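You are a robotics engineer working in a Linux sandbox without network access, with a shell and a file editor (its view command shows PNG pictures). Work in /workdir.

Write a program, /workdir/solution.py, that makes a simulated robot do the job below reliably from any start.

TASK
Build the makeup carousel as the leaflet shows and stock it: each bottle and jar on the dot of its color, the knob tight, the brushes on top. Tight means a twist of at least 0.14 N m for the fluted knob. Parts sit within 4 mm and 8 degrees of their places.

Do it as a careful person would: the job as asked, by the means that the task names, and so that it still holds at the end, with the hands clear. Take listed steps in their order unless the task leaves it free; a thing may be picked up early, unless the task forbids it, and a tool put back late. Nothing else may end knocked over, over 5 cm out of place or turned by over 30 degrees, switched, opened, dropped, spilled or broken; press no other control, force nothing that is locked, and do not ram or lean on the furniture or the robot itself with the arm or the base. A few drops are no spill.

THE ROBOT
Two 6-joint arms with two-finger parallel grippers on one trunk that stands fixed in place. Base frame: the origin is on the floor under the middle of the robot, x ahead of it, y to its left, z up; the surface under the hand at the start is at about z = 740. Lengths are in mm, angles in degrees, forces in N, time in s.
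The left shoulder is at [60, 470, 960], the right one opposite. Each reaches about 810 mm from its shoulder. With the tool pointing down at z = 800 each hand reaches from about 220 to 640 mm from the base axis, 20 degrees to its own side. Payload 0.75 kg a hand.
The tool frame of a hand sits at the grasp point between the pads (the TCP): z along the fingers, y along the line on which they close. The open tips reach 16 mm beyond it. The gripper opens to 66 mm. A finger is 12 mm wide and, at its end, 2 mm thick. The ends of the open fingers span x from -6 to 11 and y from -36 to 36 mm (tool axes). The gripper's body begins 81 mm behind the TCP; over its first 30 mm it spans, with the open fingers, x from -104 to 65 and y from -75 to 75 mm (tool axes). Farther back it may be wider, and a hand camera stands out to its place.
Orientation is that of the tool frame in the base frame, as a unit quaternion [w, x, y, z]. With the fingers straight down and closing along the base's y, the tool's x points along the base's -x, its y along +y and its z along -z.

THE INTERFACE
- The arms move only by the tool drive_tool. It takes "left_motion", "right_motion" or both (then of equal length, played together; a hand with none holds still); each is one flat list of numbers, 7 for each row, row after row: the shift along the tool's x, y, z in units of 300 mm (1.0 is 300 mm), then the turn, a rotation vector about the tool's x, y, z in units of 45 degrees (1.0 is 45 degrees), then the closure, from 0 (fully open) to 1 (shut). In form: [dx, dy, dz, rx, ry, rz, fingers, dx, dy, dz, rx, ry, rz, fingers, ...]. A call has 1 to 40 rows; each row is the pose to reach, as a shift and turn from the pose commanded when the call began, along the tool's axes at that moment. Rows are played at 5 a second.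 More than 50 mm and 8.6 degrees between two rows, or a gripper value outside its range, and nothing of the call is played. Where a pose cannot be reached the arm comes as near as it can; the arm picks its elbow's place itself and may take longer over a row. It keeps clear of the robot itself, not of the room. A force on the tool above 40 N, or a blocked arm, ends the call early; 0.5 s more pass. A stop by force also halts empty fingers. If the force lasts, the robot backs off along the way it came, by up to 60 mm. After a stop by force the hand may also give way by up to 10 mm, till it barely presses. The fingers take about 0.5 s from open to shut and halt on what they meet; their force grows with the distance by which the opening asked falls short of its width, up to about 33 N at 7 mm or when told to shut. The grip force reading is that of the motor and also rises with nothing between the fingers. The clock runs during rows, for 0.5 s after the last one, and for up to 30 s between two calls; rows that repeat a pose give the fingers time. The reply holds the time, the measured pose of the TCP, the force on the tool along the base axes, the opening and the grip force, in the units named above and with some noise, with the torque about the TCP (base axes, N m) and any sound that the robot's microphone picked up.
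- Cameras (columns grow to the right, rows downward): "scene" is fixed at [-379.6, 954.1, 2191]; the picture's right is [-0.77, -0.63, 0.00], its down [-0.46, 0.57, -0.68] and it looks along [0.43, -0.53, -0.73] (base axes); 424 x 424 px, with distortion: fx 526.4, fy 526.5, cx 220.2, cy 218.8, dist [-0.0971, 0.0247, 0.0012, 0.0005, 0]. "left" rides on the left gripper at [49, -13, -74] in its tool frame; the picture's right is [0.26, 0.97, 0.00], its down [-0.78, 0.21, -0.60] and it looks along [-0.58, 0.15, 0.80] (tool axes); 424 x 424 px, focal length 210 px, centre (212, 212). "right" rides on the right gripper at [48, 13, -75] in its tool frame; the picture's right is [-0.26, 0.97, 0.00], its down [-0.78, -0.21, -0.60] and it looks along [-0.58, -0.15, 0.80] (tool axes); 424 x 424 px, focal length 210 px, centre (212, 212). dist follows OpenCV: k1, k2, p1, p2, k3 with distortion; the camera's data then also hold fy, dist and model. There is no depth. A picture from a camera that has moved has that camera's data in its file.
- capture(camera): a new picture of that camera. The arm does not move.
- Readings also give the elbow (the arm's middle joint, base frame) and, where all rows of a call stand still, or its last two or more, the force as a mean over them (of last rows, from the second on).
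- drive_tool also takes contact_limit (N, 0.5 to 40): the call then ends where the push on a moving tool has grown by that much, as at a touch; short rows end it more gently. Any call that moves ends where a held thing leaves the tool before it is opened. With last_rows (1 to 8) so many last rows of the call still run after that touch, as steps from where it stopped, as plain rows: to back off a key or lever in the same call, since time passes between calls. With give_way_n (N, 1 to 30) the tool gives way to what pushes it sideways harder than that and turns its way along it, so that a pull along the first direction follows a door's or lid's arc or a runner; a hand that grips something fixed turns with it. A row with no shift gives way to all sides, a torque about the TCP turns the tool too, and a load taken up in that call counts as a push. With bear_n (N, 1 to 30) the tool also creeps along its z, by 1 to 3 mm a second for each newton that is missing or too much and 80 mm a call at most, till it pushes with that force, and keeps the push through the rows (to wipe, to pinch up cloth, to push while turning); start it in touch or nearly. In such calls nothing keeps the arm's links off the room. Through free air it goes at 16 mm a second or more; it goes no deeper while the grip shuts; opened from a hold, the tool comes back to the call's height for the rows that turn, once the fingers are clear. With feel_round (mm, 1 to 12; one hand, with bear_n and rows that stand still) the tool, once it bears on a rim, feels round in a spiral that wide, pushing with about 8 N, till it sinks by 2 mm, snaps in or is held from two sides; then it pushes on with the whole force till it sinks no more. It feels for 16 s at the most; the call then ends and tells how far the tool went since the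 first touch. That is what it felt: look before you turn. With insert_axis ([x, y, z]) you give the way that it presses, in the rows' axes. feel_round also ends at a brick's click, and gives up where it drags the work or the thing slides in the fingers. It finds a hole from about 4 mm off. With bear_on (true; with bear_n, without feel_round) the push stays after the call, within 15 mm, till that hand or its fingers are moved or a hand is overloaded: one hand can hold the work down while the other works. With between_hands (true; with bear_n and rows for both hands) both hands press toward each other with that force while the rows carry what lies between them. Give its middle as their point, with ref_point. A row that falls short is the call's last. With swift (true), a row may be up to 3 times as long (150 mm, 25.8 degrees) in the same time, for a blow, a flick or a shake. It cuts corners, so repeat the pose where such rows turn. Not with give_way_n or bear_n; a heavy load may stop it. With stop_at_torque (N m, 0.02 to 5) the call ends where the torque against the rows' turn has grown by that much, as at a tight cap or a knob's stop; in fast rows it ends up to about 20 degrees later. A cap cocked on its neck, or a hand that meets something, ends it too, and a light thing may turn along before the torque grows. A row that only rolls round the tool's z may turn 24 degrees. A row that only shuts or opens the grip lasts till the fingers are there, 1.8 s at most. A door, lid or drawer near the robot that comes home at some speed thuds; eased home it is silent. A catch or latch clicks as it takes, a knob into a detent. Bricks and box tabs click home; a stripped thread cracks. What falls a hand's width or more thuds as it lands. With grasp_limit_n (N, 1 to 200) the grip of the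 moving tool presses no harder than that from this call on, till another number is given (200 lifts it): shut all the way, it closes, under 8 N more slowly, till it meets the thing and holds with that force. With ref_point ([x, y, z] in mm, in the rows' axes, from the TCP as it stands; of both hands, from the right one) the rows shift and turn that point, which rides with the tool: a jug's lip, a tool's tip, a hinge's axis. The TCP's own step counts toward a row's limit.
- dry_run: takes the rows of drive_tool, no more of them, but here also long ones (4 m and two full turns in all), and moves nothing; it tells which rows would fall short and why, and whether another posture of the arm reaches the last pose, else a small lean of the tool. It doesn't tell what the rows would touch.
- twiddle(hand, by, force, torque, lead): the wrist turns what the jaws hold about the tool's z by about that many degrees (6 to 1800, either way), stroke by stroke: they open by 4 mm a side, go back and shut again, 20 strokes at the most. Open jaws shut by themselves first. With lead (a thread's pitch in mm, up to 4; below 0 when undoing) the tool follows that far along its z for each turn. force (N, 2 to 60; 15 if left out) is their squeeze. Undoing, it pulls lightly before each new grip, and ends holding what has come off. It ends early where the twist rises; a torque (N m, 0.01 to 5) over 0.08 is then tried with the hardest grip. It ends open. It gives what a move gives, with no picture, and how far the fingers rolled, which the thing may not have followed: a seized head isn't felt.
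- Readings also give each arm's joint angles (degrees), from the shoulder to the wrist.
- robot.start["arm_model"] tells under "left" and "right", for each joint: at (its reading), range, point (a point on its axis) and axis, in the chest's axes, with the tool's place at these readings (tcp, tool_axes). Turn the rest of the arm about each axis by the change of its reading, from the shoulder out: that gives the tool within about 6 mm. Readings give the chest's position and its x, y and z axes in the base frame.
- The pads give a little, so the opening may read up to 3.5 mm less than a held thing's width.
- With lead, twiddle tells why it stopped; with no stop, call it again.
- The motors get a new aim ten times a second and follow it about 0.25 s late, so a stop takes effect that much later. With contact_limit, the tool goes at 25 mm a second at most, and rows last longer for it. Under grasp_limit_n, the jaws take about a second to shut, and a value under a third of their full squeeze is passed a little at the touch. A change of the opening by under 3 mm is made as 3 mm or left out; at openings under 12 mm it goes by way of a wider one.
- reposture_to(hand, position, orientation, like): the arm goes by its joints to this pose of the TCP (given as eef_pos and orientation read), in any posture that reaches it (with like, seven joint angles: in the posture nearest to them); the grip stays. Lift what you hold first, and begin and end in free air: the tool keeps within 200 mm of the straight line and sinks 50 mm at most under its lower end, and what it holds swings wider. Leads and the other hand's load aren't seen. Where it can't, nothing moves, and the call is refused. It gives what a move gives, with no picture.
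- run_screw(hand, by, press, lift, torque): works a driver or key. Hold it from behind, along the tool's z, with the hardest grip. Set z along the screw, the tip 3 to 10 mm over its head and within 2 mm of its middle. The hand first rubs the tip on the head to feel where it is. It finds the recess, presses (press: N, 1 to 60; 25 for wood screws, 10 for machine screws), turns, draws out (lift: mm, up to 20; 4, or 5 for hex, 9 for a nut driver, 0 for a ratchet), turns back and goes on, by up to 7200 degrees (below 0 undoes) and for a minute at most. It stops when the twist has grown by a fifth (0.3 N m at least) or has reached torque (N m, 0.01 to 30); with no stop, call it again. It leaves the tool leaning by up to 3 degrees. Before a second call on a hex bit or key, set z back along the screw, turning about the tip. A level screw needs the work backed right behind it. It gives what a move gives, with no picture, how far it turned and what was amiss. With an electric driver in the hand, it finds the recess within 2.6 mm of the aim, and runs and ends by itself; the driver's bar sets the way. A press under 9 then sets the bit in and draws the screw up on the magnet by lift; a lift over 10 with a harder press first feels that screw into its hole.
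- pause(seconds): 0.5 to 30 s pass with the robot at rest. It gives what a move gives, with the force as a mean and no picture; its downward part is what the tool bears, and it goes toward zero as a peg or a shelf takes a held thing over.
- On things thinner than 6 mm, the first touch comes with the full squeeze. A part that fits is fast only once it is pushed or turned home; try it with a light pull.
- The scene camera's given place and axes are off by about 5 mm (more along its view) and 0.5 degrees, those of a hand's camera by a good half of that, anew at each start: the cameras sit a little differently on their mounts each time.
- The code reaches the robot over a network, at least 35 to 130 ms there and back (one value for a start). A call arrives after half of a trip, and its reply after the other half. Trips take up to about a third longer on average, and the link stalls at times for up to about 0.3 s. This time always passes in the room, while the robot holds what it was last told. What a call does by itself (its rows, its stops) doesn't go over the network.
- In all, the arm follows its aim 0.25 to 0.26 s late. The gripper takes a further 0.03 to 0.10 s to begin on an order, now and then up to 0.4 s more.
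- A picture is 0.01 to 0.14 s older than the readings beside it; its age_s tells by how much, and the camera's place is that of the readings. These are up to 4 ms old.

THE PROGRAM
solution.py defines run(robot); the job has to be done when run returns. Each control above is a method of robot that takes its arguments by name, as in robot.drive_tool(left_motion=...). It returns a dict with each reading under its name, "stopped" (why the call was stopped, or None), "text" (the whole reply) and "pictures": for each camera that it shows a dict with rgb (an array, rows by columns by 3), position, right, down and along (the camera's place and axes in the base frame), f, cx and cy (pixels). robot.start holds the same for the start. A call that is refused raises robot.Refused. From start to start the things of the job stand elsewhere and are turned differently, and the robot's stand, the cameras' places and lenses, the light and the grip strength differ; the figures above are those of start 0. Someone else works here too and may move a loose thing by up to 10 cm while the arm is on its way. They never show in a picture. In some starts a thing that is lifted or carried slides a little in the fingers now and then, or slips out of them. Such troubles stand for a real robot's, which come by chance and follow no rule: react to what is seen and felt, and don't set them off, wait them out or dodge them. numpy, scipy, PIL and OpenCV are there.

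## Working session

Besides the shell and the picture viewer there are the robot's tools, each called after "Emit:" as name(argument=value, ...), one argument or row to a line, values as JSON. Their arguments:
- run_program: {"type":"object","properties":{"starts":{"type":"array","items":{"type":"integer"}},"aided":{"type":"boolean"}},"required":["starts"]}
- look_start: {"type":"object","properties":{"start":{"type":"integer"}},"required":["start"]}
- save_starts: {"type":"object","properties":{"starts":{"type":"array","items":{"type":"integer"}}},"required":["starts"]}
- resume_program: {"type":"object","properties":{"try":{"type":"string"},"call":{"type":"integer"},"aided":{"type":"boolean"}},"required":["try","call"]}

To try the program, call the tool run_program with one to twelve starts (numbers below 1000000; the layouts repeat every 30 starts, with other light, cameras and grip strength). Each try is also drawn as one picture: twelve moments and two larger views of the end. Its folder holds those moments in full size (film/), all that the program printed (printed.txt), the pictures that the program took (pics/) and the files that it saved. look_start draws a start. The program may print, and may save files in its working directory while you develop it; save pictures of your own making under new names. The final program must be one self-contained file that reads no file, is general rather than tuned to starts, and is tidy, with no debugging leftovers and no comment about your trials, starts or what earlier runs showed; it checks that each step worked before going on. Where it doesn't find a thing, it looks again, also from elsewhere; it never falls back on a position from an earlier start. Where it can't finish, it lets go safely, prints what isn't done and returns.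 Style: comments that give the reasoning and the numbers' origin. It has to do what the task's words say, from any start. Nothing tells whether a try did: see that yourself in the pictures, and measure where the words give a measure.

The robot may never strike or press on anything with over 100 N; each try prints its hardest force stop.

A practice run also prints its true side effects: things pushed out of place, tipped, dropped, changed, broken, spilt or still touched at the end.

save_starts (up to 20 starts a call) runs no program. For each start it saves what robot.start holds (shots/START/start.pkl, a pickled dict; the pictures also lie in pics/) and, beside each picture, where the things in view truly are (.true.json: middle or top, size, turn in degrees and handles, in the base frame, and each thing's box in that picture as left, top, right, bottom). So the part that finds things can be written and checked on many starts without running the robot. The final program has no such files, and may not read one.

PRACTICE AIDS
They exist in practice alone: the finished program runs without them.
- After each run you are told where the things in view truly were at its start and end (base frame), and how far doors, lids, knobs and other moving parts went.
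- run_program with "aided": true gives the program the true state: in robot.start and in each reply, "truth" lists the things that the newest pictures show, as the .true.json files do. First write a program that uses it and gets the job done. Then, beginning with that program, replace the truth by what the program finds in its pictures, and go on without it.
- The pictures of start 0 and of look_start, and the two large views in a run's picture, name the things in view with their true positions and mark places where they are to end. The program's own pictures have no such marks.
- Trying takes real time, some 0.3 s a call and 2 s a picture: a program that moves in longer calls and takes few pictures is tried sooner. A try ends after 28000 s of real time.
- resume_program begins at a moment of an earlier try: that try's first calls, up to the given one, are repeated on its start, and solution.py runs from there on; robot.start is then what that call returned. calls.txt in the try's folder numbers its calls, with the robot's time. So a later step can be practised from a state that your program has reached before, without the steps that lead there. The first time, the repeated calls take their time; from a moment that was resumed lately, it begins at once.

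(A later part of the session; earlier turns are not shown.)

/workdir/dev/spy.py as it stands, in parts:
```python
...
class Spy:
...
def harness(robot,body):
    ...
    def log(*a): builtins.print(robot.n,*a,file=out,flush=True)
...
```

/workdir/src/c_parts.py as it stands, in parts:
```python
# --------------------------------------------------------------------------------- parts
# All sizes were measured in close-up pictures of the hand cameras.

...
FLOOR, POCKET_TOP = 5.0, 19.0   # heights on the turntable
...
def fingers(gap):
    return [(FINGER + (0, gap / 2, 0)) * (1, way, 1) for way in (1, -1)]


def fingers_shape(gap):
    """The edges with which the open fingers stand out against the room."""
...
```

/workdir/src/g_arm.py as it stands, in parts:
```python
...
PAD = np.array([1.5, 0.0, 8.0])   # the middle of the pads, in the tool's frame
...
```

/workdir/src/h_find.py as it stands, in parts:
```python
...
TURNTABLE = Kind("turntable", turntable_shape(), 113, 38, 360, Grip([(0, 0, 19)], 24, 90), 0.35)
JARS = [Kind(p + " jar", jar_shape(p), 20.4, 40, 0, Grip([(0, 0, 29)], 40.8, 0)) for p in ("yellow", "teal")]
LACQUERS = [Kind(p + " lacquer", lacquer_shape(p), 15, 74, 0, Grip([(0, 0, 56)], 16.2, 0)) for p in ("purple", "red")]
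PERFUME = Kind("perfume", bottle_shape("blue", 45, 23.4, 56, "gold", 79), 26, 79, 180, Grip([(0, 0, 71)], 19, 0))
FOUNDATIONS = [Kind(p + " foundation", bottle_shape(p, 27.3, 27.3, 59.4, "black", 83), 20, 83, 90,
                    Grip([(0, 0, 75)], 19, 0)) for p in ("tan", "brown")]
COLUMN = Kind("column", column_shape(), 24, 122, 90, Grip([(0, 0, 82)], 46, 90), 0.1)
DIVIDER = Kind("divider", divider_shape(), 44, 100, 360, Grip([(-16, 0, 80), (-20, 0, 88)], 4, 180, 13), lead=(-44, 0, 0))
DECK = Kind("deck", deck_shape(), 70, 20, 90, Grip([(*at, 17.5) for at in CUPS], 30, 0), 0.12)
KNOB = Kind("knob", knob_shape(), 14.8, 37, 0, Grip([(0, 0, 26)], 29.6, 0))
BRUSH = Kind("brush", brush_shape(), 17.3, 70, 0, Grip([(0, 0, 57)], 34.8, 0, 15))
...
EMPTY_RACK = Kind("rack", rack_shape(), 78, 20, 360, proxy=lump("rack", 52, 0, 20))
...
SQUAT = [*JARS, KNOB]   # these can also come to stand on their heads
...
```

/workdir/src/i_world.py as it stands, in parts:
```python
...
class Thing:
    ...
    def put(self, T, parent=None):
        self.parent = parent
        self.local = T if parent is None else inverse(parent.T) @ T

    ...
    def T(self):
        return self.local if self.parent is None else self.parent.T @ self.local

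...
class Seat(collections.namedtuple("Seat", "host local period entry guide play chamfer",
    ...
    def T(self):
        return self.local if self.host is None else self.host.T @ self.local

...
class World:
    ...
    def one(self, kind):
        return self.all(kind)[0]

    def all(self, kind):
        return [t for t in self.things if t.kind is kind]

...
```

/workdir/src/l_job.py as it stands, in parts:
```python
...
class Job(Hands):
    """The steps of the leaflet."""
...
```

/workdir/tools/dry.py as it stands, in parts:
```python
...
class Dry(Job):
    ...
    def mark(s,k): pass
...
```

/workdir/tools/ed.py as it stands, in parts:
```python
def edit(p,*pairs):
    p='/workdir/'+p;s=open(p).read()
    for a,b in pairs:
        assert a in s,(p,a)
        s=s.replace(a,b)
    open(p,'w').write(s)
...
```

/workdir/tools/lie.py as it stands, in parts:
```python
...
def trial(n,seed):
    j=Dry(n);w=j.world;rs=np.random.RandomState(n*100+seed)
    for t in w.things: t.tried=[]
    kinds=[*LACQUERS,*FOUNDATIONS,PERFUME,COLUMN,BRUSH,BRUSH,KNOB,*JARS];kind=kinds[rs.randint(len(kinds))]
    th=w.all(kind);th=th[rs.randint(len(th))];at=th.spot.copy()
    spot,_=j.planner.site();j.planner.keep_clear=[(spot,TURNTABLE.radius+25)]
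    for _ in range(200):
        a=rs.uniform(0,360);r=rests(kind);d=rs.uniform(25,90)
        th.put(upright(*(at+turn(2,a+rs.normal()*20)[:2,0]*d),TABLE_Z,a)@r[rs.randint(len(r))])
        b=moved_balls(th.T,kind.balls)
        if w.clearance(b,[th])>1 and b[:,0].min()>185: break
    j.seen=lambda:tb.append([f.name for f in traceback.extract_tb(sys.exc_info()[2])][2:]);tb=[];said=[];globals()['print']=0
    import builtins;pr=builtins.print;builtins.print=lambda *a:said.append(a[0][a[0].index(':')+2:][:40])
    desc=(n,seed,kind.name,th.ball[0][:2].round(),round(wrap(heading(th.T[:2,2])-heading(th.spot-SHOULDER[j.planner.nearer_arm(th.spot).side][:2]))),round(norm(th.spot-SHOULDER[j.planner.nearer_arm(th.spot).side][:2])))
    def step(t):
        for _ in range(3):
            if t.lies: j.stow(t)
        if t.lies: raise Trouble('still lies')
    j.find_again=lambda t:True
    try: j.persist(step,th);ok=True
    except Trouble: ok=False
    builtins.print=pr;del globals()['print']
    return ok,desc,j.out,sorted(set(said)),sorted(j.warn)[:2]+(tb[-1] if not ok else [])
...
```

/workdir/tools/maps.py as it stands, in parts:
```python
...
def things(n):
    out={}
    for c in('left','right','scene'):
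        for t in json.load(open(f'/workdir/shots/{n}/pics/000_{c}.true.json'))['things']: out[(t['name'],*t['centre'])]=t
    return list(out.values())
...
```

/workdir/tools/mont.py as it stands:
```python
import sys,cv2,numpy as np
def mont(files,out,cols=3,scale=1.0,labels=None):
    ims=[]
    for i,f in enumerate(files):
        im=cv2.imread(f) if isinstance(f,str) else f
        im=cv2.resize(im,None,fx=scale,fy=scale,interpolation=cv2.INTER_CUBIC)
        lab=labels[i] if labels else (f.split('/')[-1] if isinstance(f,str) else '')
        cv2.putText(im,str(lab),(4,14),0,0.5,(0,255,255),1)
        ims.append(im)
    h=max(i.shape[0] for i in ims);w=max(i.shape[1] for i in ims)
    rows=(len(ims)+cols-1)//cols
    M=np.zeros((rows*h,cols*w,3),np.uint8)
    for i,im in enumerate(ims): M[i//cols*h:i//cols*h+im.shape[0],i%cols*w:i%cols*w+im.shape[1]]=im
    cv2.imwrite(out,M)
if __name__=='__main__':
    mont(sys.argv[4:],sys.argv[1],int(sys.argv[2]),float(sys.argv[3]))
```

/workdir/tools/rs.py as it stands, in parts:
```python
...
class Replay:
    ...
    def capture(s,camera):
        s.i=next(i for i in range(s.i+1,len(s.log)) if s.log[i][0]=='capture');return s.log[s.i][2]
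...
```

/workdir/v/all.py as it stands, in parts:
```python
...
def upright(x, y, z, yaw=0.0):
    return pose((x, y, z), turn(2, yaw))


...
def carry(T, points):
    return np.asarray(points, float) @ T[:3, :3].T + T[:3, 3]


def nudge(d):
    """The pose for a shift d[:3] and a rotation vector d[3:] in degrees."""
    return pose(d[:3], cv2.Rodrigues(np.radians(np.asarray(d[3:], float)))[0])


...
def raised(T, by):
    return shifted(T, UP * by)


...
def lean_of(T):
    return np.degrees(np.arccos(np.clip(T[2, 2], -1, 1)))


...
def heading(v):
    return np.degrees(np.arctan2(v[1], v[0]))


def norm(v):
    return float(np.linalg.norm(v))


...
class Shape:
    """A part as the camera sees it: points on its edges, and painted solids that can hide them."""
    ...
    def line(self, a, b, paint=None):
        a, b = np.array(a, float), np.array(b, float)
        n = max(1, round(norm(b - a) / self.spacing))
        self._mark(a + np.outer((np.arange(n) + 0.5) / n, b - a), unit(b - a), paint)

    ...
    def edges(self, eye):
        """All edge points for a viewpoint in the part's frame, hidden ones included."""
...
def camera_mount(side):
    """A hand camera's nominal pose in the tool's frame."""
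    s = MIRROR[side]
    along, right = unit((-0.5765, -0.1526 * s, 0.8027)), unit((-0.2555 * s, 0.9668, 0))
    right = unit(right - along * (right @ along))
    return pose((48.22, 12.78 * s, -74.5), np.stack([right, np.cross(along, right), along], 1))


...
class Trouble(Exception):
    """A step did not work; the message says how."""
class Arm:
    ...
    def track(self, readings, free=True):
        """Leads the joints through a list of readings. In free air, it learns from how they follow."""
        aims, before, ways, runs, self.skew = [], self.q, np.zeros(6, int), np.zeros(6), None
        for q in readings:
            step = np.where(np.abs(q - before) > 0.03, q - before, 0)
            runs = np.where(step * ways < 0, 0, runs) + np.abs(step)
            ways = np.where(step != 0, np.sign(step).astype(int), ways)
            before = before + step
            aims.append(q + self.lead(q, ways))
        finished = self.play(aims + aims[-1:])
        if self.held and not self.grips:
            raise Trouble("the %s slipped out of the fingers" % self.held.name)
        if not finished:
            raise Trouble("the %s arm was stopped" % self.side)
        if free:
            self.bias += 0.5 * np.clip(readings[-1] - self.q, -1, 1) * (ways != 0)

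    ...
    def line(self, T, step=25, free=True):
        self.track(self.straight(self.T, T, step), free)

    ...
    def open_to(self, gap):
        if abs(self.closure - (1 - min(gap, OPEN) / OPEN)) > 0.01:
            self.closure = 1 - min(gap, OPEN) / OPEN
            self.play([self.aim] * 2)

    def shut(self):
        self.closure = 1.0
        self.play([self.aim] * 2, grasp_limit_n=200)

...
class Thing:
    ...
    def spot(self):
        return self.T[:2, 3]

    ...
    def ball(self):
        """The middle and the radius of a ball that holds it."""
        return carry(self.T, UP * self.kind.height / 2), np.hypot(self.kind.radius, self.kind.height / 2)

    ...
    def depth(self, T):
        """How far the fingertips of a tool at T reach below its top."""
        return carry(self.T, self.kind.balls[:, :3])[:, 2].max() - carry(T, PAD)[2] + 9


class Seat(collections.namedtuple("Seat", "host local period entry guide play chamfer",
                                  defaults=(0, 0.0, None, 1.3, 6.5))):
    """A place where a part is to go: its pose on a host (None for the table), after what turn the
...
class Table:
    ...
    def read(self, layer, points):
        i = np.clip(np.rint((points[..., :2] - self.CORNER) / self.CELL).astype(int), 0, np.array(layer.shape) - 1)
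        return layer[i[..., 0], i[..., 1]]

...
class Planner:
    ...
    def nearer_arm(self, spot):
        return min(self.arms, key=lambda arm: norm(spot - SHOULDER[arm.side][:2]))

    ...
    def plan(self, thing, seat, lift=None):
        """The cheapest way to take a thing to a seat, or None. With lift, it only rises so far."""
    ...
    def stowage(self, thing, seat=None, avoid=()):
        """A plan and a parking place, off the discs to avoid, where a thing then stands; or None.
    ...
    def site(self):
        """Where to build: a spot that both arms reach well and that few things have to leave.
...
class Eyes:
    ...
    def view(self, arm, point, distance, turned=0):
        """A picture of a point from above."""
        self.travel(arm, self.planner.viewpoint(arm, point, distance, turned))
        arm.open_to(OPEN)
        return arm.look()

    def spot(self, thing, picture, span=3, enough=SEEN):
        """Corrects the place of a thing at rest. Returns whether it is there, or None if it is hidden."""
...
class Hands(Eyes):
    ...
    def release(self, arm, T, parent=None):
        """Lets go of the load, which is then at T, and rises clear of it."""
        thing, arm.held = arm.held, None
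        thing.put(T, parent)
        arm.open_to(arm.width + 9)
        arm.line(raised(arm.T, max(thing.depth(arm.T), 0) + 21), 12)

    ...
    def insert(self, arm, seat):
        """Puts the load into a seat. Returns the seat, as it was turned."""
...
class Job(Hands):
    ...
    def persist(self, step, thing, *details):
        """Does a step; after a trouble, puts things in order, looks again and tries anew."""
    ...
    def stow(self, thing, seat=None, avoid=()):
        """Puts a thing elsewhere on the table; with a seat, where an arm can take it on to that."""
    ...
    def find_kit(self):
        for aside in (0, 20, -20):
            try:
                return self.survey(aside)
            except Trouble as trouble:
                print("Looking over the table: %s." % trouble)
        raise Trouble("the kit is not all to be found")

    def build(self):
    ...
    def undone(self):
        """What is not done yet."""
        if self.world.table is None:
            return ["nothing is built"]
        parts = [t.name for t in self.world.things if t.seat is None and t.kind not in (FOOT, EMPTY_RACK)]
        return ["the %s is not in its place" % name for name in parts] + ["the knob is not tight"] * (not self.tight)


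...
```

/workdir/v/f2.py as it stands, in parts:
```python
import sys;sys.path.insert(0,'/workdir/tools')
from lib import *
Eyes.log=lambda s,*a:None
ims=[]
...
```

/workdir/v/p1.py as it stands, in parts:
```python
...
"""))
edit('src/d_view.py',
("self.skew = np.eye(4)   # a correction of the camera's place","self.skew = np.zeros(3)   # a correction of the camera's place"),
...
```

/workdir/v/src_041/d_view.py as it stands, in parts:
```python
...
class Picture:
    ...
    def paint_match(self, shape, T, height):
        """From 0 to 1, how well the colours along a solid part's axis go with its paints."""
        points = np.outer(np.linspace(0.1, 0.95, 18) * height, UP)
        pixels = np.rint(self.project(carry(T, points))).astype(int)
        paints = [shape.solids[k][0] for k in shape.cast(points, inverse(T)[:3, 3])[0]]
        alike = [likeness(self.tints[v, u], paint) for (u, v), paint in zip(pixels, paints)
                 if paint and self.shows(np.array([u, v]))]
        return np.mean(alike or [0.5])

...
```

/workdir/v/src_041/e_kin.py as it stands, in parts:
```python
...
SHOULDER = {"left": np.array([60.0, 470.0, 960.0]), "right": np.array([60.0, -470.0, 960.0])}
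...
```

View /workdir/v/a.png

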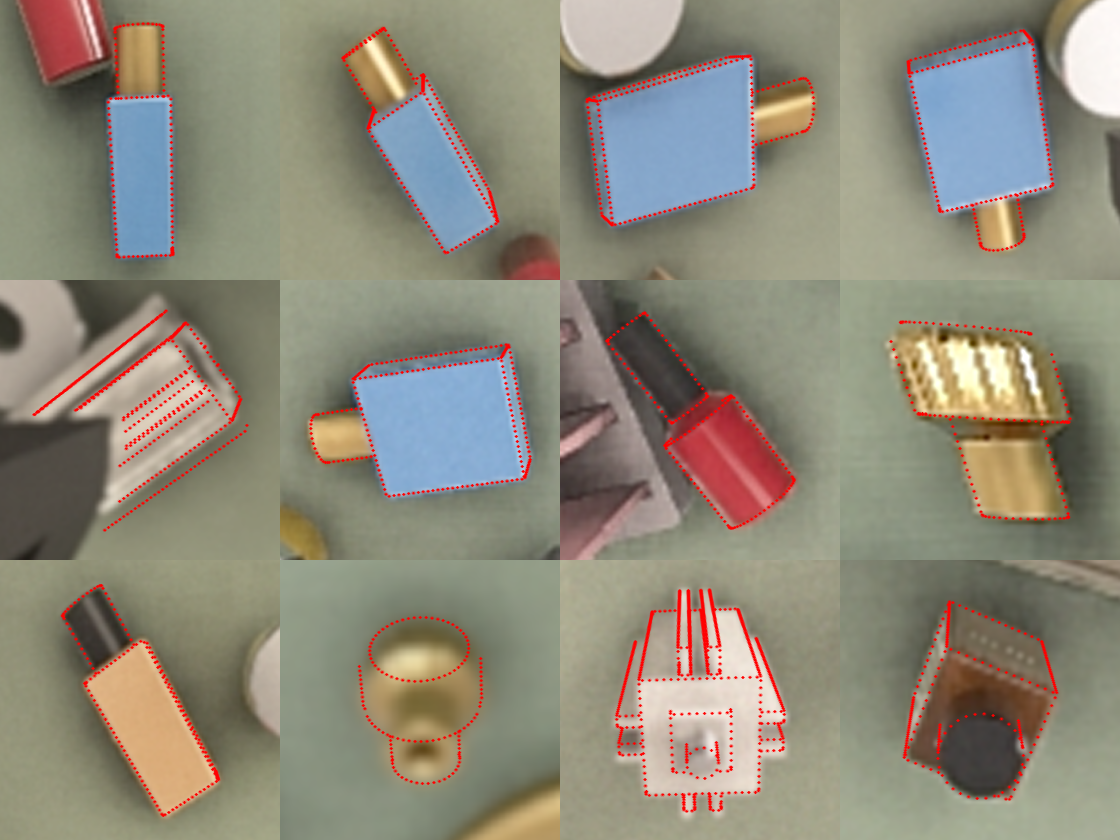

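```bash
cd /workdir; python3 - <<'EOF'
import sys;sys.path.insert(0,'/workdir/tools')
from ed import *
edit('src/d_view.py',("        return np.mean(alike or [0.5])","        return np.mean(alike or [0.85])   # with no paint in sight, what a true match mostly gets"))
s=open('/workdir/v/f2.py').read()
s=s.replace("Eyes.log=","import builtins\ndef mx(*a,**k):\n    if 'default' in k and a and isinstance(a[0],list) and a[0] and len(a[0][0])==2: print('   ',sorted([(round(float(m),2),round(lean_of(T))) for m,T in a[0]])[::-1][:5])\n    return builtins.max(*a,**k)\nimport lib;lib.max=mx\nEyes.log=")
open('/workdir/v/f5.py','w').write(s)
EOF
python3 v/f5.py 2>&1 | cut -c1-110; tools/lg.sh 041_start64 200 262 | cut -c1-150;  tools/lg.sh 041_start77 0 9999 | grep -B8 -A3 "no free way" | cut -c1-150 | head -50
```

```text
    [(0.48, 0)]
040_start61 336 teal jar True [237. 236. 760.] 0 [0.0, 0.75] 0.98 1 {'name': 'balm jar', 'centre': [242.0, 234
    [(0.68, 0)]
040_start75 323 yellow jar True [ 324. -330.  760.] 0 [0.86, 0.92] 1.0 3 {'name': 'balm jar', 'centre': [317.0
    [(0.42, 0)]
040_start88 72 teal jar True [ 308. -151.  760.] 0 [0.73, 0.75] 0.99 0 {'name': 'balm jar', 'centre': [304.0, 
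    [(0.37, 0)]
041_start61 269 teal jar True [235. 236. 760.] 0 [0.78, 0.68] 0.97 0 {'name': 'balm jar', 'centre': [239.0, 23
    [(0.62, 0)]
041_start64 208 yellow jar True [ 323. -281.  760.] 0 [0.91, 0.9] 0.88 2 {'name': 'balm jar', 'centre': [320.0
    [(0.82, 0), (0.34, 90)]
041_start75 84 knob True [269.  37. 758.] 0 [0.95, 0.92] 0.99 2 {}
    [(0.55, 180), (0.31, 90), (0.31, 0), (0.3, 90), (0.15, 90)]
041_start75 94 knob True [270. -37. 758.] 180 [0.93, 0.96] 0.85 2 {}
    [(0.55, 180), (0.26, 0), (0.06, 90)]
041_start75 128 knob True [259. -41. 758.] 180 [0.91, 0.96] 0.85 2 {}
    [(0.33, 180), (0.27, 180), (0.26, 180)]
041_start88 269 teal jar True [ 434. -555.  760.] 180 [0.88, 0.89] 0.55 4 {'name': 'balm jar', 'centre': [432.
    [(0.07, 180), (0.07, 180), (0.06, 180)]
041_start88 334 teal jar True [ 436. -555.  760.] 180 [0.89, 0.93] 0.13 6 {'name': 'balm jar', 'centre': [432.
    [(0.76, 0), (0.3, 90)]
041_start98 158 knob True [361.  -9. 758.] 0 [0.86, 0.87] 1.0 2 {}
    [(0.42, 90), (0.34, 180), (0.19, 90)]
037_start21 115 knob True [342. -35. 754.] 90 [0.92, 0.0] 0.72 2 {}
    [(0.49, 180), (0.46, 180), (0.31, 90), (0.27, 90), (0.22, 0)]
037_start0 64 knob True [434. -44. 758.] 180 [0.93, 0.92] 0.85 2 {}
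203 gauge right [(np.float64(-1.2), 0.94), (np.float64(-1.0), 0.95)]
203 spot turntable [1.4 -1.8 0.0 -0.1] 0.9 0.82
203 dots [0.2 -0.7 -0.2 -0.6 0.0 -0.4 0.4 0.7 -0.7 1.0 0.2 -0.9 -0.2 0.4 -0.5 0.3 -0.1 -0.3 0.4 -0.1 -1.0]
203 order 1.27
203 order 1.01
203 order 1.17
203 plan yellow jar right 0.6 0
206 spot yellow jar [-0.2 -0.8 -0.0 -0.1] 0.7 0.65
208 spot yellow jar [3.0 4.4 0 0 ] 0.0 0.65
208 SAY Try 1 with the yellow jar: the yellow jar is not where it was.
209 MARK trouble1 506 39 249
211 spot yellow jar [3.4 7.9 0 0 ] 0.0 0.68
213 spot yellow jar [2.6 7.8 0 0 ] 0.0 0.68
213 spot yellow jar [0.3 0.3 0 0. ] 0.9 0.69
213 plan yellow jar right 0.5 0
215 spot yellow jar [-0.2 -0.4 0.0 -0.0] 0.7 0.62
217 spot yellow jar [-0.2 0.1 0.0 0.0] 0.9 0.64
221 grip 39.5 [0.5 -1.1 0.1 0.3 0.0 -0.3]
225 held right [-0.1 -0.2 -0.3 -0.0 2.3 0.0] 0.8 0.47
225 spot turntable [-0.0 0.1 -0.1 -0.1] 0.9 0.3
231 held right [-0.1 -0.1 0.1 -0.0 -0.3 0.0] 0.7 0.37
231 rocked [0.2 0.2 -0.1 0.0 0.3 0.4] 0.8 0.21
231 lie [-0.1 0.3 4.8 0.6 -0.2 -0.2] 0.3 [0.0, 0.2, 2.5]
232 lowered -2 [-3.2 0.2 -1.0 0.0 0.7 0.0] [0.8, 0.4, 4.7]
234 held right [0.0 -0.0 0.0 -0.1 0.0 0.0] 0.7 0.43
234 slid? [6.2 0.7 -5.8 0.7 -15.1 -0.5] 0.9 0.4
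234 rocked [0.4 -0.1 0.2 -0.9 0.6 2.9] 0.9 0.17
234 lie [-0.2 1.0 7.1 14.4 -6.4 -2.3] 1.1 [1.5, 3.8, -0.1]
234 SAY Try 2 with the yellow jar: the yellow jar sticks.
235 MARK trouble2 559 44 249
239 held right [0.2 0.0 0.2 0.0 3.4 0.6] 0.7 0.45
239 slid? [-3.5 -0.1 5.9 -0.2 12.9 -0.4] 0.9 0.47
241 lowered -2 [0.2 -0.1 1.3 0.0 -0.1 -0.0] [-4.8, -1.9, 20.6]
247 spot yellow jar [0.4 1.0 0 0.0] 0.9 0.68
247 plan yellow jar right 0.4 0
249 spot yellow jar [-0.3 -0.5 0 0 ] 0.8 0.63
251 spot yellow jar [-0.1 -0.4 0.0 -0.0] 0.8 0.64
256 grip 39.5 [-0.3 0.3 0 -0.2 -0.2 -0.2]
260 held right [0.2 0.1 -0.8 0.3 0.1 0 ] 0.9 0.48
260 spot turntable [0.7 0.2 -0.2 3.5] 0.9 0.3
514 lowered -2 [0.2 -1.5 0.2 -0.2 -0.0 0.1] [1.1, 3.1, 9.0]
516 held right [0.1 -0.1 -0.1 -0.4 0.6 -1.8 ] 0.7 0.46
516 rocked [0.2 0.5 -0.1 0.0 -0.0 -0.6] 0.7 0.27
516 lie [-0.9 0.6 0.8 0.5 0.1 3.0] 0.1 [-0.9, -1.2, -0.4]
519 spot turntable [0.2 0.2 -0.1 -0.7 ] 0.7 0.35
519 after [-0.5 -0.1 -1.6 0.1 0.4 0.2] 0.7 0.64
519 MARK perfume1 1077 90 276
519 plan tan foundation right 0.2 20
519 SAY Try 1 with the tan foundation: no free way for the right arm.
520 MARK trouble3 1080 91 276
524 spot tan foundation [-1.2 1.3 0 0.1] 0.8 0.67
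524 plan tan foundation right 0.2 20
527 spot tan foundation [0.1 -0.1 -0.0 -3.4] 0.9 0.77
529 spot tan foundation [0.5 -0.6 -0.1 3.3] 0.9 0.76
534 grip 17.8 [0.8 0.2 0.1 0.3 0.0 -0.0]
534 TEST drop tan foundation 22 20
538 SAY Try 2 with the tan foundation: the tan foundation slipped out of the fingers.
539 MARK trouble4 1104 92 276
545 spot tan foundation [-1.7 4.1 0 0.6] 0.8 0.65
545 plan tan foundation right 0.2 20
545 SAY Try 3 with the tan foundation: no free way for the right arm.
546 MARK trouble5 1115 93 276
548 spot tan foundation [-0.1 -0.0 0 0.2] 0.8 0.7
548 plan tan foundation right 0.2 20
```

```bash
cd /workdir; cat > v/d1.py <<'EOF'
import sys;sys.path.insert(0,'/workdir/tools')
from dry import *
# can all dividers be taken, in some order, if one leans?
bad=tot=0
for n in range(int(sys.argv[1]),30,4):
    j=Dry(n);w=j.world;spot,_=j.planner.site()
    tt=w.one(TURNTABLE);yaw=heading(SHOULDER["left"][:2]-spot)-52;tt.put(upright(*spot,766,yaw))
    D=w.all(DIVIDER);rack=w.one(EMPTY_RACK);keep=[tt,rack]+w.all(BRUSH)+w.all(DECK)+w.all(KNOB)
    keep=[t for t in keep if t is tt or t is rack or norm(t.spot-spot)>113+t.kind.radius+20]
    seats=[Seat(tt,upright(0,0,0,y)@upright(60.5,0,FLOOR),360,100,tt,chamfer=3.5) for y in range(0,360,90)]
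    for t in D: t.tried=[]
    out=[]
    for k,lean in itertools.product(range(4),(6,-6)):
        w.things=keep+D
        for t in D: t.put(t.home.T,rack)
        D[k].put(D[k].home.T@nudge((0,0,0,lean,0,0)),rack);left=list(D);order=''
        while left:
            t=next((t for t in left if any(j.planner.plan(t,s) for s in seats)),None)
            if t is None: break
            left.remove(t);w.things.remove(t);order+=str(D.index(t))
        out.append(order);tot+=1;bad+=bool(left)
    print(n,out,flush=True)
print(bad,tot)
EOF
cd tools; export OMP_NUM_THREADS=1; (python3 ../v/d1.py 0 > ../v/o0.txt 2>&1 &); python3 ../v/d1.py 1; sleep 10; cat ../v/o0.txt
```

```text
1 ['1023', '0123', '1023', '0123', '0132', '0123', '0132', '0123']
5 ['1023', '0123', '1023', '0123', '0132', '0123', '0132', '0123']
9 ['0123', '0123', '0123', '03', '01', '0213', '01', '0123']
13 ['1023', '0123', '1023', '0123', '0132', '0123', '0132', '0123']
17 ['0123', '0123', '0123', '03', '01', '0213', '01', '0123']
21 ['0123', '0123', '23', '03', '0123', '03', '01', '0123']
25 ['1023', '0123', '1023', '0123', '0132', '0123', '0132', '0123']
29 ['23', '0123', '23', '03', '01', '03', '01', '0123']
16 64
0 ['23', '0123', '23', '03', '01', '03', '01', '0123']
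4 ['0123', '0123', '23', '03', '0123', '03', '01', '0123']
8 ['23', '0123', '23', '03', '01', '0213', '01', '0123']
12 ['0123', '0123', '23', '03', '0123', '03', '01', '0123']
16 ['1023', '0123', '1023', '0123', '0132', '0123', '0132', '0123']
20 ['0123', '0123', '23', '03', '01', '0213', '01', '0123']
24 ['23', '0123', '23', '03', '01', '0213', '01', '0123']
28 ['23', '0123', '23', '03', '01', '03', '01', '0123']
34 64
```

```bash
cd /workdir; sed -i 's/Grip(\[(-16, 0, 80), (-20, 0, 88)\], 4, 180, 13)/Grip([(-16, 0, 80), (-20, 0, 88), (-30, 0, 92)], 4, 180, 13)/' src/h_find.py; cd tools; export OMP_NUM_THREADS=1; (python3 ../v/d1.py 0 > ../v/o0.txt 2>&1 &); python3 ../v/d1.py 1; sleep 15; cat ../v/o0.txt
```

```text
1 ['0123', '0123', '0123', '0123', '0123', '0123', '0123', '0123']
5 ['0123', '0123', '0123', '0123', '0123', '0123', '0123', '0123']
9 ['0123', '0123', '0123', '0123', '0123', '0123', '0123', '0123']
13 ['0123', '0123', '0123', '0123', '0123', '0123', '0123', '0123']
17 ['0123', '0123', '0123', '0123', '0123', '0123', '0123', '0123']
21 ['0123', '0123', '0123', '0123', '0123', '0123', '0123', '0123']
25 ['0123', '0123', '0123', '0123', '0123', '0123', '0123', '0123']
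29 ['0123', '0123', '0123', '0123', '0123', '0123', '0123', '0123']
0 64
0 ['0123', '0123', '0123', '0123', '0123', '0123', '0123', '0123']
4 ['0123', '0123', '0123', '0123', '0123', '0123', '0123', '0123']
8 ['0123', '0123', '0123', '0123', '0123', '0123', '0123', '0123']
12 ['0123', '0123', '0123', '0123', '0123', '0123', '0123', '0123']
16 ['0123', '0123', '0123', '0123', '0123', '0123', '0123', '0123']
20 ['0123', '0123', '0123', '0123', '0123', '0123', '0123', '0123']
24 ['0123', '0123', '0123', '0123', '0123', '0123', '0123', '0123']
28 ['0123', '0123', '0123', '0123', '0123', '0123', '0123', '0123']
0 64
```

```bash
cd /workdir; cat > v/d2.py <<'EOF'
import sys;sys.path.insert(0,'/workdir/tools')
from dry import *
op=Dry.pick
def pick(s,thing,plan):
    if thing.kind is DIVIDER: s.out.append('@%d'%round(carry(plan.grasp,PAD)[0]))
    op(s,thing,plan)
Dry.pick=pick
for n in range(int(sys.argv[1]),30,2):
    t0=time.time();j=Dry(n);err=''
    try: j.build()
    except Trouble as e: err='TROUBLE %s %s %s'%(j.now,e,[f.name for f in traceback.extract_tb(e.__traceback__)][2:])
    except Exception: err=traceback.format_exc()[-600:]
    print(n,*[o for o in j.out if o[0] in'@>' or 'div' in o],round(time.time()-t0),sorted(j.warn)[:3] or '',err,flush=True)
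EOF
cd tools; export OMP_NUM_THREADS=1; (timeout 570 python3 ../v/d2.py 0 > ../v/o0.txt 2>&1 &); timeout 560 python3 ../v/d2.py 1; sleep 15; cat ../v/o0.txt
```

```text
1 >lac:l0 >jar:r0 >kno:l0 div:r3 @-20 div:r3 @-16 div:r2 @-16 div:r0 @-16 35  
3 >jar:r0 >jar:r0 >fou:r0 div:r3 @-20 div:r3 @-16 div:r1 @-16 div:r0 @-16 36  
5 >lac:r0 >jar:r0 >kno:l0 div:r3 @-16 div:r3 @-20 div:r3 @-16 div:r2 @-16 33  
7 >jar:r0 >bru:l0 div:r3 @-20 div:r3 @-20 div:r1 @-16 div:r1 @-16 32  
9 >jar:r0 >rin:r0 div:r3 @-20 div:r3 @-20 div:r1 @-16 div:r1 @-16 30  
11 >bru:l0 >rin:l1 >kno:r0 div:r3 @-16 div:r3 @-20 div:r1 @-16 div:r1 @-16 32  
13 >jar:r0 >fou:l0 >rin:r0 div:r3 @-20 div:r3 @-20 div:r1 @-16 div:r1 @-16 30  
15 >per:l0 >kno:l0 div:r4 @-20 div:r3 @-20 div:r2 @-16 div:r2 @-16 32  
17 >dec:r0 >lac:r0 >fou:r0 div:r3 @-20 div:r3 @-20 div:r1 @-16 div:r1 @-16 36  
19 >jar:l0 >rin:r0 >kno:r0 div:r3 @-20 div:r3 @-20 div:r2 @-16 div:r1 @-16 31  
21 >per:r0 >lac:r0 >rin:l0 >kno:l0 div:r3 @-20 div:r3 @-20 div:r1 @-16 div:r1 @-16 31  
23 >lac:r0 >fou:l0 >bru:r0 >rin:r0 >kno:r0 div:r3 @-20 div:r3 @-20 div:r1 @-16 div:r1 @-16 34  
25 >lac:r0 >lac:r0 >fou:r0 >fou:r0 div:r3 @-20 div:r3 @-20 div:r1 @-16 div:r1 @-16 35  
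27 >per:l0 >jar:r0 >bru:l0 >rin:r0 div:r3 @-20 div:r3 @-20 div:r1 @-16 div:r1 @-16 34  
29 >lac:l0 >col:l0 div:r3 @-20 div:r3 @-20 div:r1 @-16 div:r1 @-16 34  
0 >jar:r0 >col:r0 >kno:r0 div:r3 @-20 div:r3 @-20 div:r1 @-16 div:r1 @-16 33  
2 >lac:r0 >fou:r0 >rin:l0 div:r3 @-20 div:r3 @-20 div:r1 @-16 div:r1 @-16 28  
4 >jar:l0 >kno:r0 div:r3 @-20 div:r3 @-20 div:r1 @-16 div:r1 @-16 31  
6 >lac:r0 >jar:r0 >fou:r0 div:r3 @-20 div:r3 @-20 div:r1 @-16 div:r1 @-16 33  
8 >per:r0 >lac:r1 >lac:l0 >rin:r0 >kno:r0 div:r3 @-20 div:r3 @-20 div:r2 @-16 div:r1 @-16 30  
10 >lac:r0 >jar:l0 >rin:r0 >kno:r0 div:r3 @-20 div:r3 @-20 div:r1 @-16 div:r1 @-16 30  
12 >lac:r0 >rin:r0 >col:l0 div:r3 @-20 div:r3 @-20 div:r1 @-16 div:r1 @-16 33  
14 >lac:r0 >fou:l0 >rin:r0 div:r3 @-20 div:r3 @-20 div:r1 @-16 div:r1 @-16 30  
16 >jar:r0 >jar:l0 >rin:r0 >kno:r0 div:r3 @-20 div:r3 @-16 div:r2 @-16 div:r0 @-16 36  
18 >jar:l0 >bru:l0 div:r3 @-20 div:r3 @-20 div:r1 @-16 div:r1 @-16 31  
20 >fou:r0 >fou:r0 >rin:l0 div:r3 @-20 div:r3 @-20 div:r1 @-16 div:r1 @-16 29  
22 >lac:r0 >jar:l0 >rin:r0 >kno:r0 div:r3 @-20 div:r3 @-20 div:r1 @-16 div:r1 @-16 30  
24 >dec:r0 >kno:r0 div:r3 @-20 div:r3 @-20 div:r1 @-16 div:r1 @-16 43  
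26 >per:r0 >lac:l0 >rin:r0 >jar:r9 div:r3 @-20 div:r3 @-20 div:r1 @-16 div:r1 @-16 34  
28 >lac:r0 >jar:r0 >fou:r0 >rin:l0 div:r3 @-20 div:r3 @-20 div:r1 @-16 div:r1 @-16 34  
```

```bash
cd /workdir; cat tools/build.py; cat dev/spy.py; cat dev/full.py; cat tools/lg.sh
```

```text
import sys,glob,re
src=''.join(open(f).read() for f in sorted(glob.glob('/workdir/src/*.py')))
if len(sys.argv)==1:
    src=re.sub(r'(?m)^ *self\.(log|mark|seen)\(.*\)\n','',src)
for f in sys.argv[1:]: src+='\n\n'+open('/workdir/dev/spy.py').read()+'\n\n'+open(f'/workdir/dev/{f}.py').read()
open('/workdir/solution.py','w').write(src);compile(src,'solution.py','exec');print(len(src.splitlines()),'lines')
import pickle, time, io, os, sys
np.set_printoptions(linewidth=200,suppress=True,precision=2)
class Spy:
    def __init__(s,robot):
        s._r=robot;s.start=robot.start;s.Refused=robot.Refused;s.n=0;s.f=open('log.pkl','wb');s.put(('start',{},robot.start))
    def put(s,x): pickle.dump(x,s.f);s.f.flush()
    def __getattr__(s,name):
        f=getattr(s._r,name)
        def call(**kw):
            r=f(**kw);s.n+=1;s.put((name,kw,r));return r
        return call
def _kinds():
    return {('%s%d'%(k.name,k is EMPTY_RACK)):k for k in KIT+[DIVIDER,EMPTY_RACK]}
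def save_state(obj,robot):
    class P(pickle.Pickler):
        def persistent_id(s,o):
            if o is robot: return 'robot'
            if isinstance(o,Kind): return '%s%d'%(o.name,o is EMPTY_RACK)
            if isinstance(o,type) and globals().get(o.__name__) is o and o.__module__==Kind.__module__: return 'class '+o.__name__
    f=io.BytesIO();P(f).dump(obj);return f.getvalue()
def load_state(b,robot):
    class U(pickle.Unpickler):
        def persistent_load(s,k): return robot if k=='robot' else Job if k=='class Slippy' else globals()[k[6:]] if k.startswith('class ') else _kinds()[k]
    h=U(io.BytesIO(b)).load();h.arms[0].mate,h.arms[1].mate=h.arms[::-1]
    for t in h.world.things: t.tried=getattr(t,'tried',[])
    return h
def harness(robot,body):
    import builtins,traceback,resource
    robot=Spy(robot);t0=time.time();count=collections.Counter();out=open('log.txt','w');said=[]
    def log(*a): builtins.print(robot.n,*a,file=out,flush=True)
    def say(*a): log('SAY',*a);said.append(' '.join(map(str,(robot.n,*a))))
    globals()['print']=say
    Eyes.log=lambda s,*a:log(*a)
    def mark(s,k):
        count[k]+=1;k+=str(count[k]);robot.put({k:(robot.n,save_state(s,robot))})
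        log('MARK',k,round(time.time()-t0),round(time.process_time()),resource.getrusage(0).ru_maxrss//1000)
    Eyes.mark=mark
    def seen(s): robot.capture(camera='scene');s.mark('trouble')
    Eyes.seen=seen
    try: body(robot)
    except Exception as e: log(traceback.format_exc());said.append('END %r %s'%(e,[f.name for f in traceback.extract_tb(e.__traceback__)][2:]))
    builtins.print(*[s[:110] for s in said[-3:]],sep='\n')
def run(robot):
    def body(robot):
        job=Job(robot)
        for phase in (job.build,job.leave):
            try: phase()
            except Trouble as trouble: print("Giving up: %s."%trouble)
        print("Not done: "+"; ".join(job.undone()) if job.undone() else "The carousel is built and stocked.")
    harness(robot,body)
#!/bin/bash
# run from to [exclude]
awk -v a=$2 -v b=$3 '$1>=a && $1<=b' /workdir/runs/$1/log.txt | grep -v -E "${4:-XXXX}" | sed -E 's/ +/ /g; s/\[ /[/g; s/([0-9]\.[0-9])[0-9]( |\])/\1\2/g; s/-0\. /0 /g; s/ 0\. / 0 /g' | cut -c1-110
```

```bash
cd /workdir; cat > dev/drop.py <<'EOF'
def tell(job,robot,thing):
    r=robot.capture(camera='scene');word=thing.name.split()[-1]
    job.log('TRUTH',[(t['centre'],t.get('tilt')) for t in r.get('truth') or [] if word in t['name'] and norm(np.subtract(t['centre'][:2],thing.spot))<220],'MODEL',thing.ball[0].round(),round(lean_of(thing.T)))
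def let_fall(job,arm,h,tilt,rs):
    thing=arm.held;T=arm.T;depth=thing.depth(T);arm.line(raised(T,h),20);a=rs.uniform(0,6.28)
    if tilt: arm.line(arm.T@nudge((0,0,0,tilt*np.cos(a),tilt*np.sin(a),0)),20)
    arm.open_to(arm.gap+9);arm.held=None
    try: arm.line(raised(T,max(h+20,depth+12,85)),20)
    finally: arm.held=thing;arm.shut()
    if not arm.grips: raise Trouble('the %s slipped out of the fingers'%thing.name)
def run(robot):
    def body(robot):
        rs=np.random.RandomState(int(abs(np.asarray(robot.start['pictures']['scene']['rgb']).sum()))%10**6);done=set()
        class Slippy(Job):
            def pick(s,thing,plan):
                Job.pick(s,thing,plan)
                if thing.kind is DIVIDER and not done and rs.rand()<.2:
                    done.add(thing);h=rs.uniform(10,40);s.log('TEST drop',thing.name,round(h));let_fall(s,plan.arm,h,0,rs)
        Slippy.__qualname__='Slippy';globals()['Slippy']=Slippy
        job=Slippy(robot);job.find_kit();job.mark('survey');w=job.world;job.find_kit=lambda:None
        job.find_kit=tuple
        kinds=[LACQUERS[rs.randint(2)],FOUNDATIONS[rs.randint(2)],PERFUME,COLUMN,BRUSH,BRUSH]
        for kind in [KNOB,JARS[rs.randint(2)]]+[kinds[i] for i in rs.permutation(6)[:2]]:
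            thing=w.all(kind)[rs.randint(len(w.all(kind)))];n=[0];h,tilt=rs.uniform(50,110),rs.uniform(10,25)+20*(kind in SQUAT)
            def step(thing):
                n[0]+=1
                if n[0]==1:
                    plan=job.planner.stowage(thing)[0];job.pick(thing,plan);let_fall(job,plan.arm,h,tilt,rs)
                tell(job,robot,thing);job.mark('found')
                for _ in range(3):
                    if thing.lies: job.stow(thing)
                if thing.lies: raise Trouble('still lies')
                if not job.spot(thing,job.view(job.planner.nearer_arm(thing.spot),thing.T[:3,3],260),8): raise Trouble('does not stand')
            job.log('TEST',thing.name,round(h),round(tilt));job.patience=40
            try: job.persist(step,thing);job.log('RESULT ok',thing.name,n[0])
            except Trouble as e:
                job.log('RESULT failed',thing.name,e)
                for arm in job.arms:
                    if arm.held: job.release(arm,arm.held.T)
            tell(job,robot,thing);job.mark('tested')
        job.patience=12
        for phase in (job.build,job.leave):
            try: phase()
            except Trouble as trouble: print("Giving up: %s."%trouble)
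        print("Not done: "+"; ".join(job.undone()) if job.undone() else "The carousel is built and stocked.")
    harness(robot,body)
EOF
sed -i 's/;job.find_kit=lambda:None//' dev/drop.py; python3 tools/build.py drop; cd tools; python3 rs.py 2>&1 | tail -5; cat rs.py
```

```text
2732 lines
"""replays the survey of a logged run offline; caches the Job"""
from lib import *
import os
RUNS={int(r.split('start')[1]):r for r in ['025_start3','024_start7','027_start5']+[os.path.basename(p) for p in sorted(glob.glob('/workdir/runs/02[89]*')+glob.glob('/workdir/runs/030*'))]}
class Replay:
    Refused=KeyError
    def __init__(s,L): s.log=L['log'];s.start=s.log[0][2];s.i=0
    def capture(s,camera):
        s.i=next(i for i in range(s.i+1,len(s.log)) if s.log[i][0]=='capture');return s.log[s.i][2]
    def drive_tool(s,**kw):
        nxt=next((i for i in range(s.i+1,len(s.log)) if s.log[i][0]=='capture'),len(s.log))
        side='left' if 'left_motion' in kw else 'right'
        ok=[i for i in range(s.i+1,nxt) if side+'_motion' in s.log[i][1]]
        return s.log[ok[-1]][2] if ok else s.log[max(i for i in range(s.i+1) if s.log[i][0]!='capture')][2]
Eyes.log=lambda s,*a:None
Eyes.mark=lambda s,*a:None
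def replay(run):
    L=load(run);h=Job(Replay(L));P=[];tour=h.tour
    h.tour=lambda arm,a=0:(P.extend(tour(arm)),P[-9:])[1]
    try: h.survey(0);err=''
    except Trouble as e: err=str(e)
    del h.tour
    return h,P,L,err
NAMES={'foot':'carousel foot','ring':'glide ring','turntable':'big turntable','deck':'top deck','column':'grooved column','perfume':'perfume bottle','jar':'balm jar','lacquer':'nail lacquer','foundation':'foundation bottle','brush':'kabuki brush','divider':'divider'}
def compare(h,L):
    tr=[]
    for n,kw,r in L['log'][:49]: tr+=r.get('truth') or []
    A=[];B=[];N=[];un=[]
    for t in h.world.things:
        c=[x for x in tr if x['name']==NAMES.get(t.name.split()[-1])]
        if c:
            b=min(c,key=lambda x:norm(x['centre'][:2]-t.spot))
            if norm(b['centre'][:2]-t.spot)<30: A.append(t.spot);B.append(b['centre'][:2]);N.append((t,b));continue
        if t.kind not in(EMPTY_RACK,KNOB): un.append((t.name,t.spot.round()))
    A=np.array(A);B=np.array(B);a=A-A.mean(0);b=B-B.mean(0);th=np.degrees(np.arctan2((a[:,0]*b[:,1]-a[:,1]*b[:,0]).sum(),(a*b).sum()));res=np.linalg.norm(a@turn(2,th)[:2,:2].T-b,axis=1)
    yaw=[(t.name,round(wrap(yaw_of(t.T)+th-b['yaw'],min(t.kind.period,90)))) for t,b in N if t.kind.period]
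    return 'shift',(B-A).mean(0),round(th,1),'max',res.max().round(1),N[res.argmax()][0].name,'yaw',[y for y in yaw if abs(y[1])>2],un
if __name__=='__main__':
    for n in map(int,sys.argv[1:]):
        t0=time.time();h,P,L,err=replay(RUNS.get(n) or os.path.basename(glob.glob('/workdir/runs/*_start%d'%n)[-1]));print(n,err,*compare(h,L),round(time.time()-t0),flush=True)
        if not err: open('/workdir/v/sv%d.pkl'%n,'wb').write(save_state(h,h.arms[0].robot))
```

```bash
cd /workdir/tools; python3 rs.py 61 84; python3 - <<'EOF'
from lib import *
for side in('left','right'):
    eye=camera_mount(side)[:3,3];m=fingers_shape(66).edges(eye)
    s=Shape(1.47)
    for way, c in zip((1, -1), fingers(66)):
        run = [c[2] + 0.38 * (c[6] - c[2]), c[2], c[0], c[1], c[1] + 0.8 * (c[5] - c[1])][::way]
        for a, b in zip(run, run[1:]):
            if norm(a - b) > 5: s.line(a, b, "black")
    a=np.array(sorted(map(tuple,m.round(4))));b=np.array(sorted(map(tuple,s.marks.round(4))));print(np.abs(a-b).max())
EOF
```

```text
61  shift [-1.83 -7.51] -1.3 max 4.4 column yaw [('column', 15)] [('brush', array([220., 482.])), ('brush', array([240., 132.])), ('brush', array([217., 620.])), ('brush', array([270., 341.]))] 37
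84  shift [-3.34 -0.72] 0.2 max 1.4 brush yaw [('brown foundation', 3)] [('brush', array([246., 163.])), ('brush', array([355., 631.])), ('brush', array([212., 534.]))] 29
0.0
0.0
```

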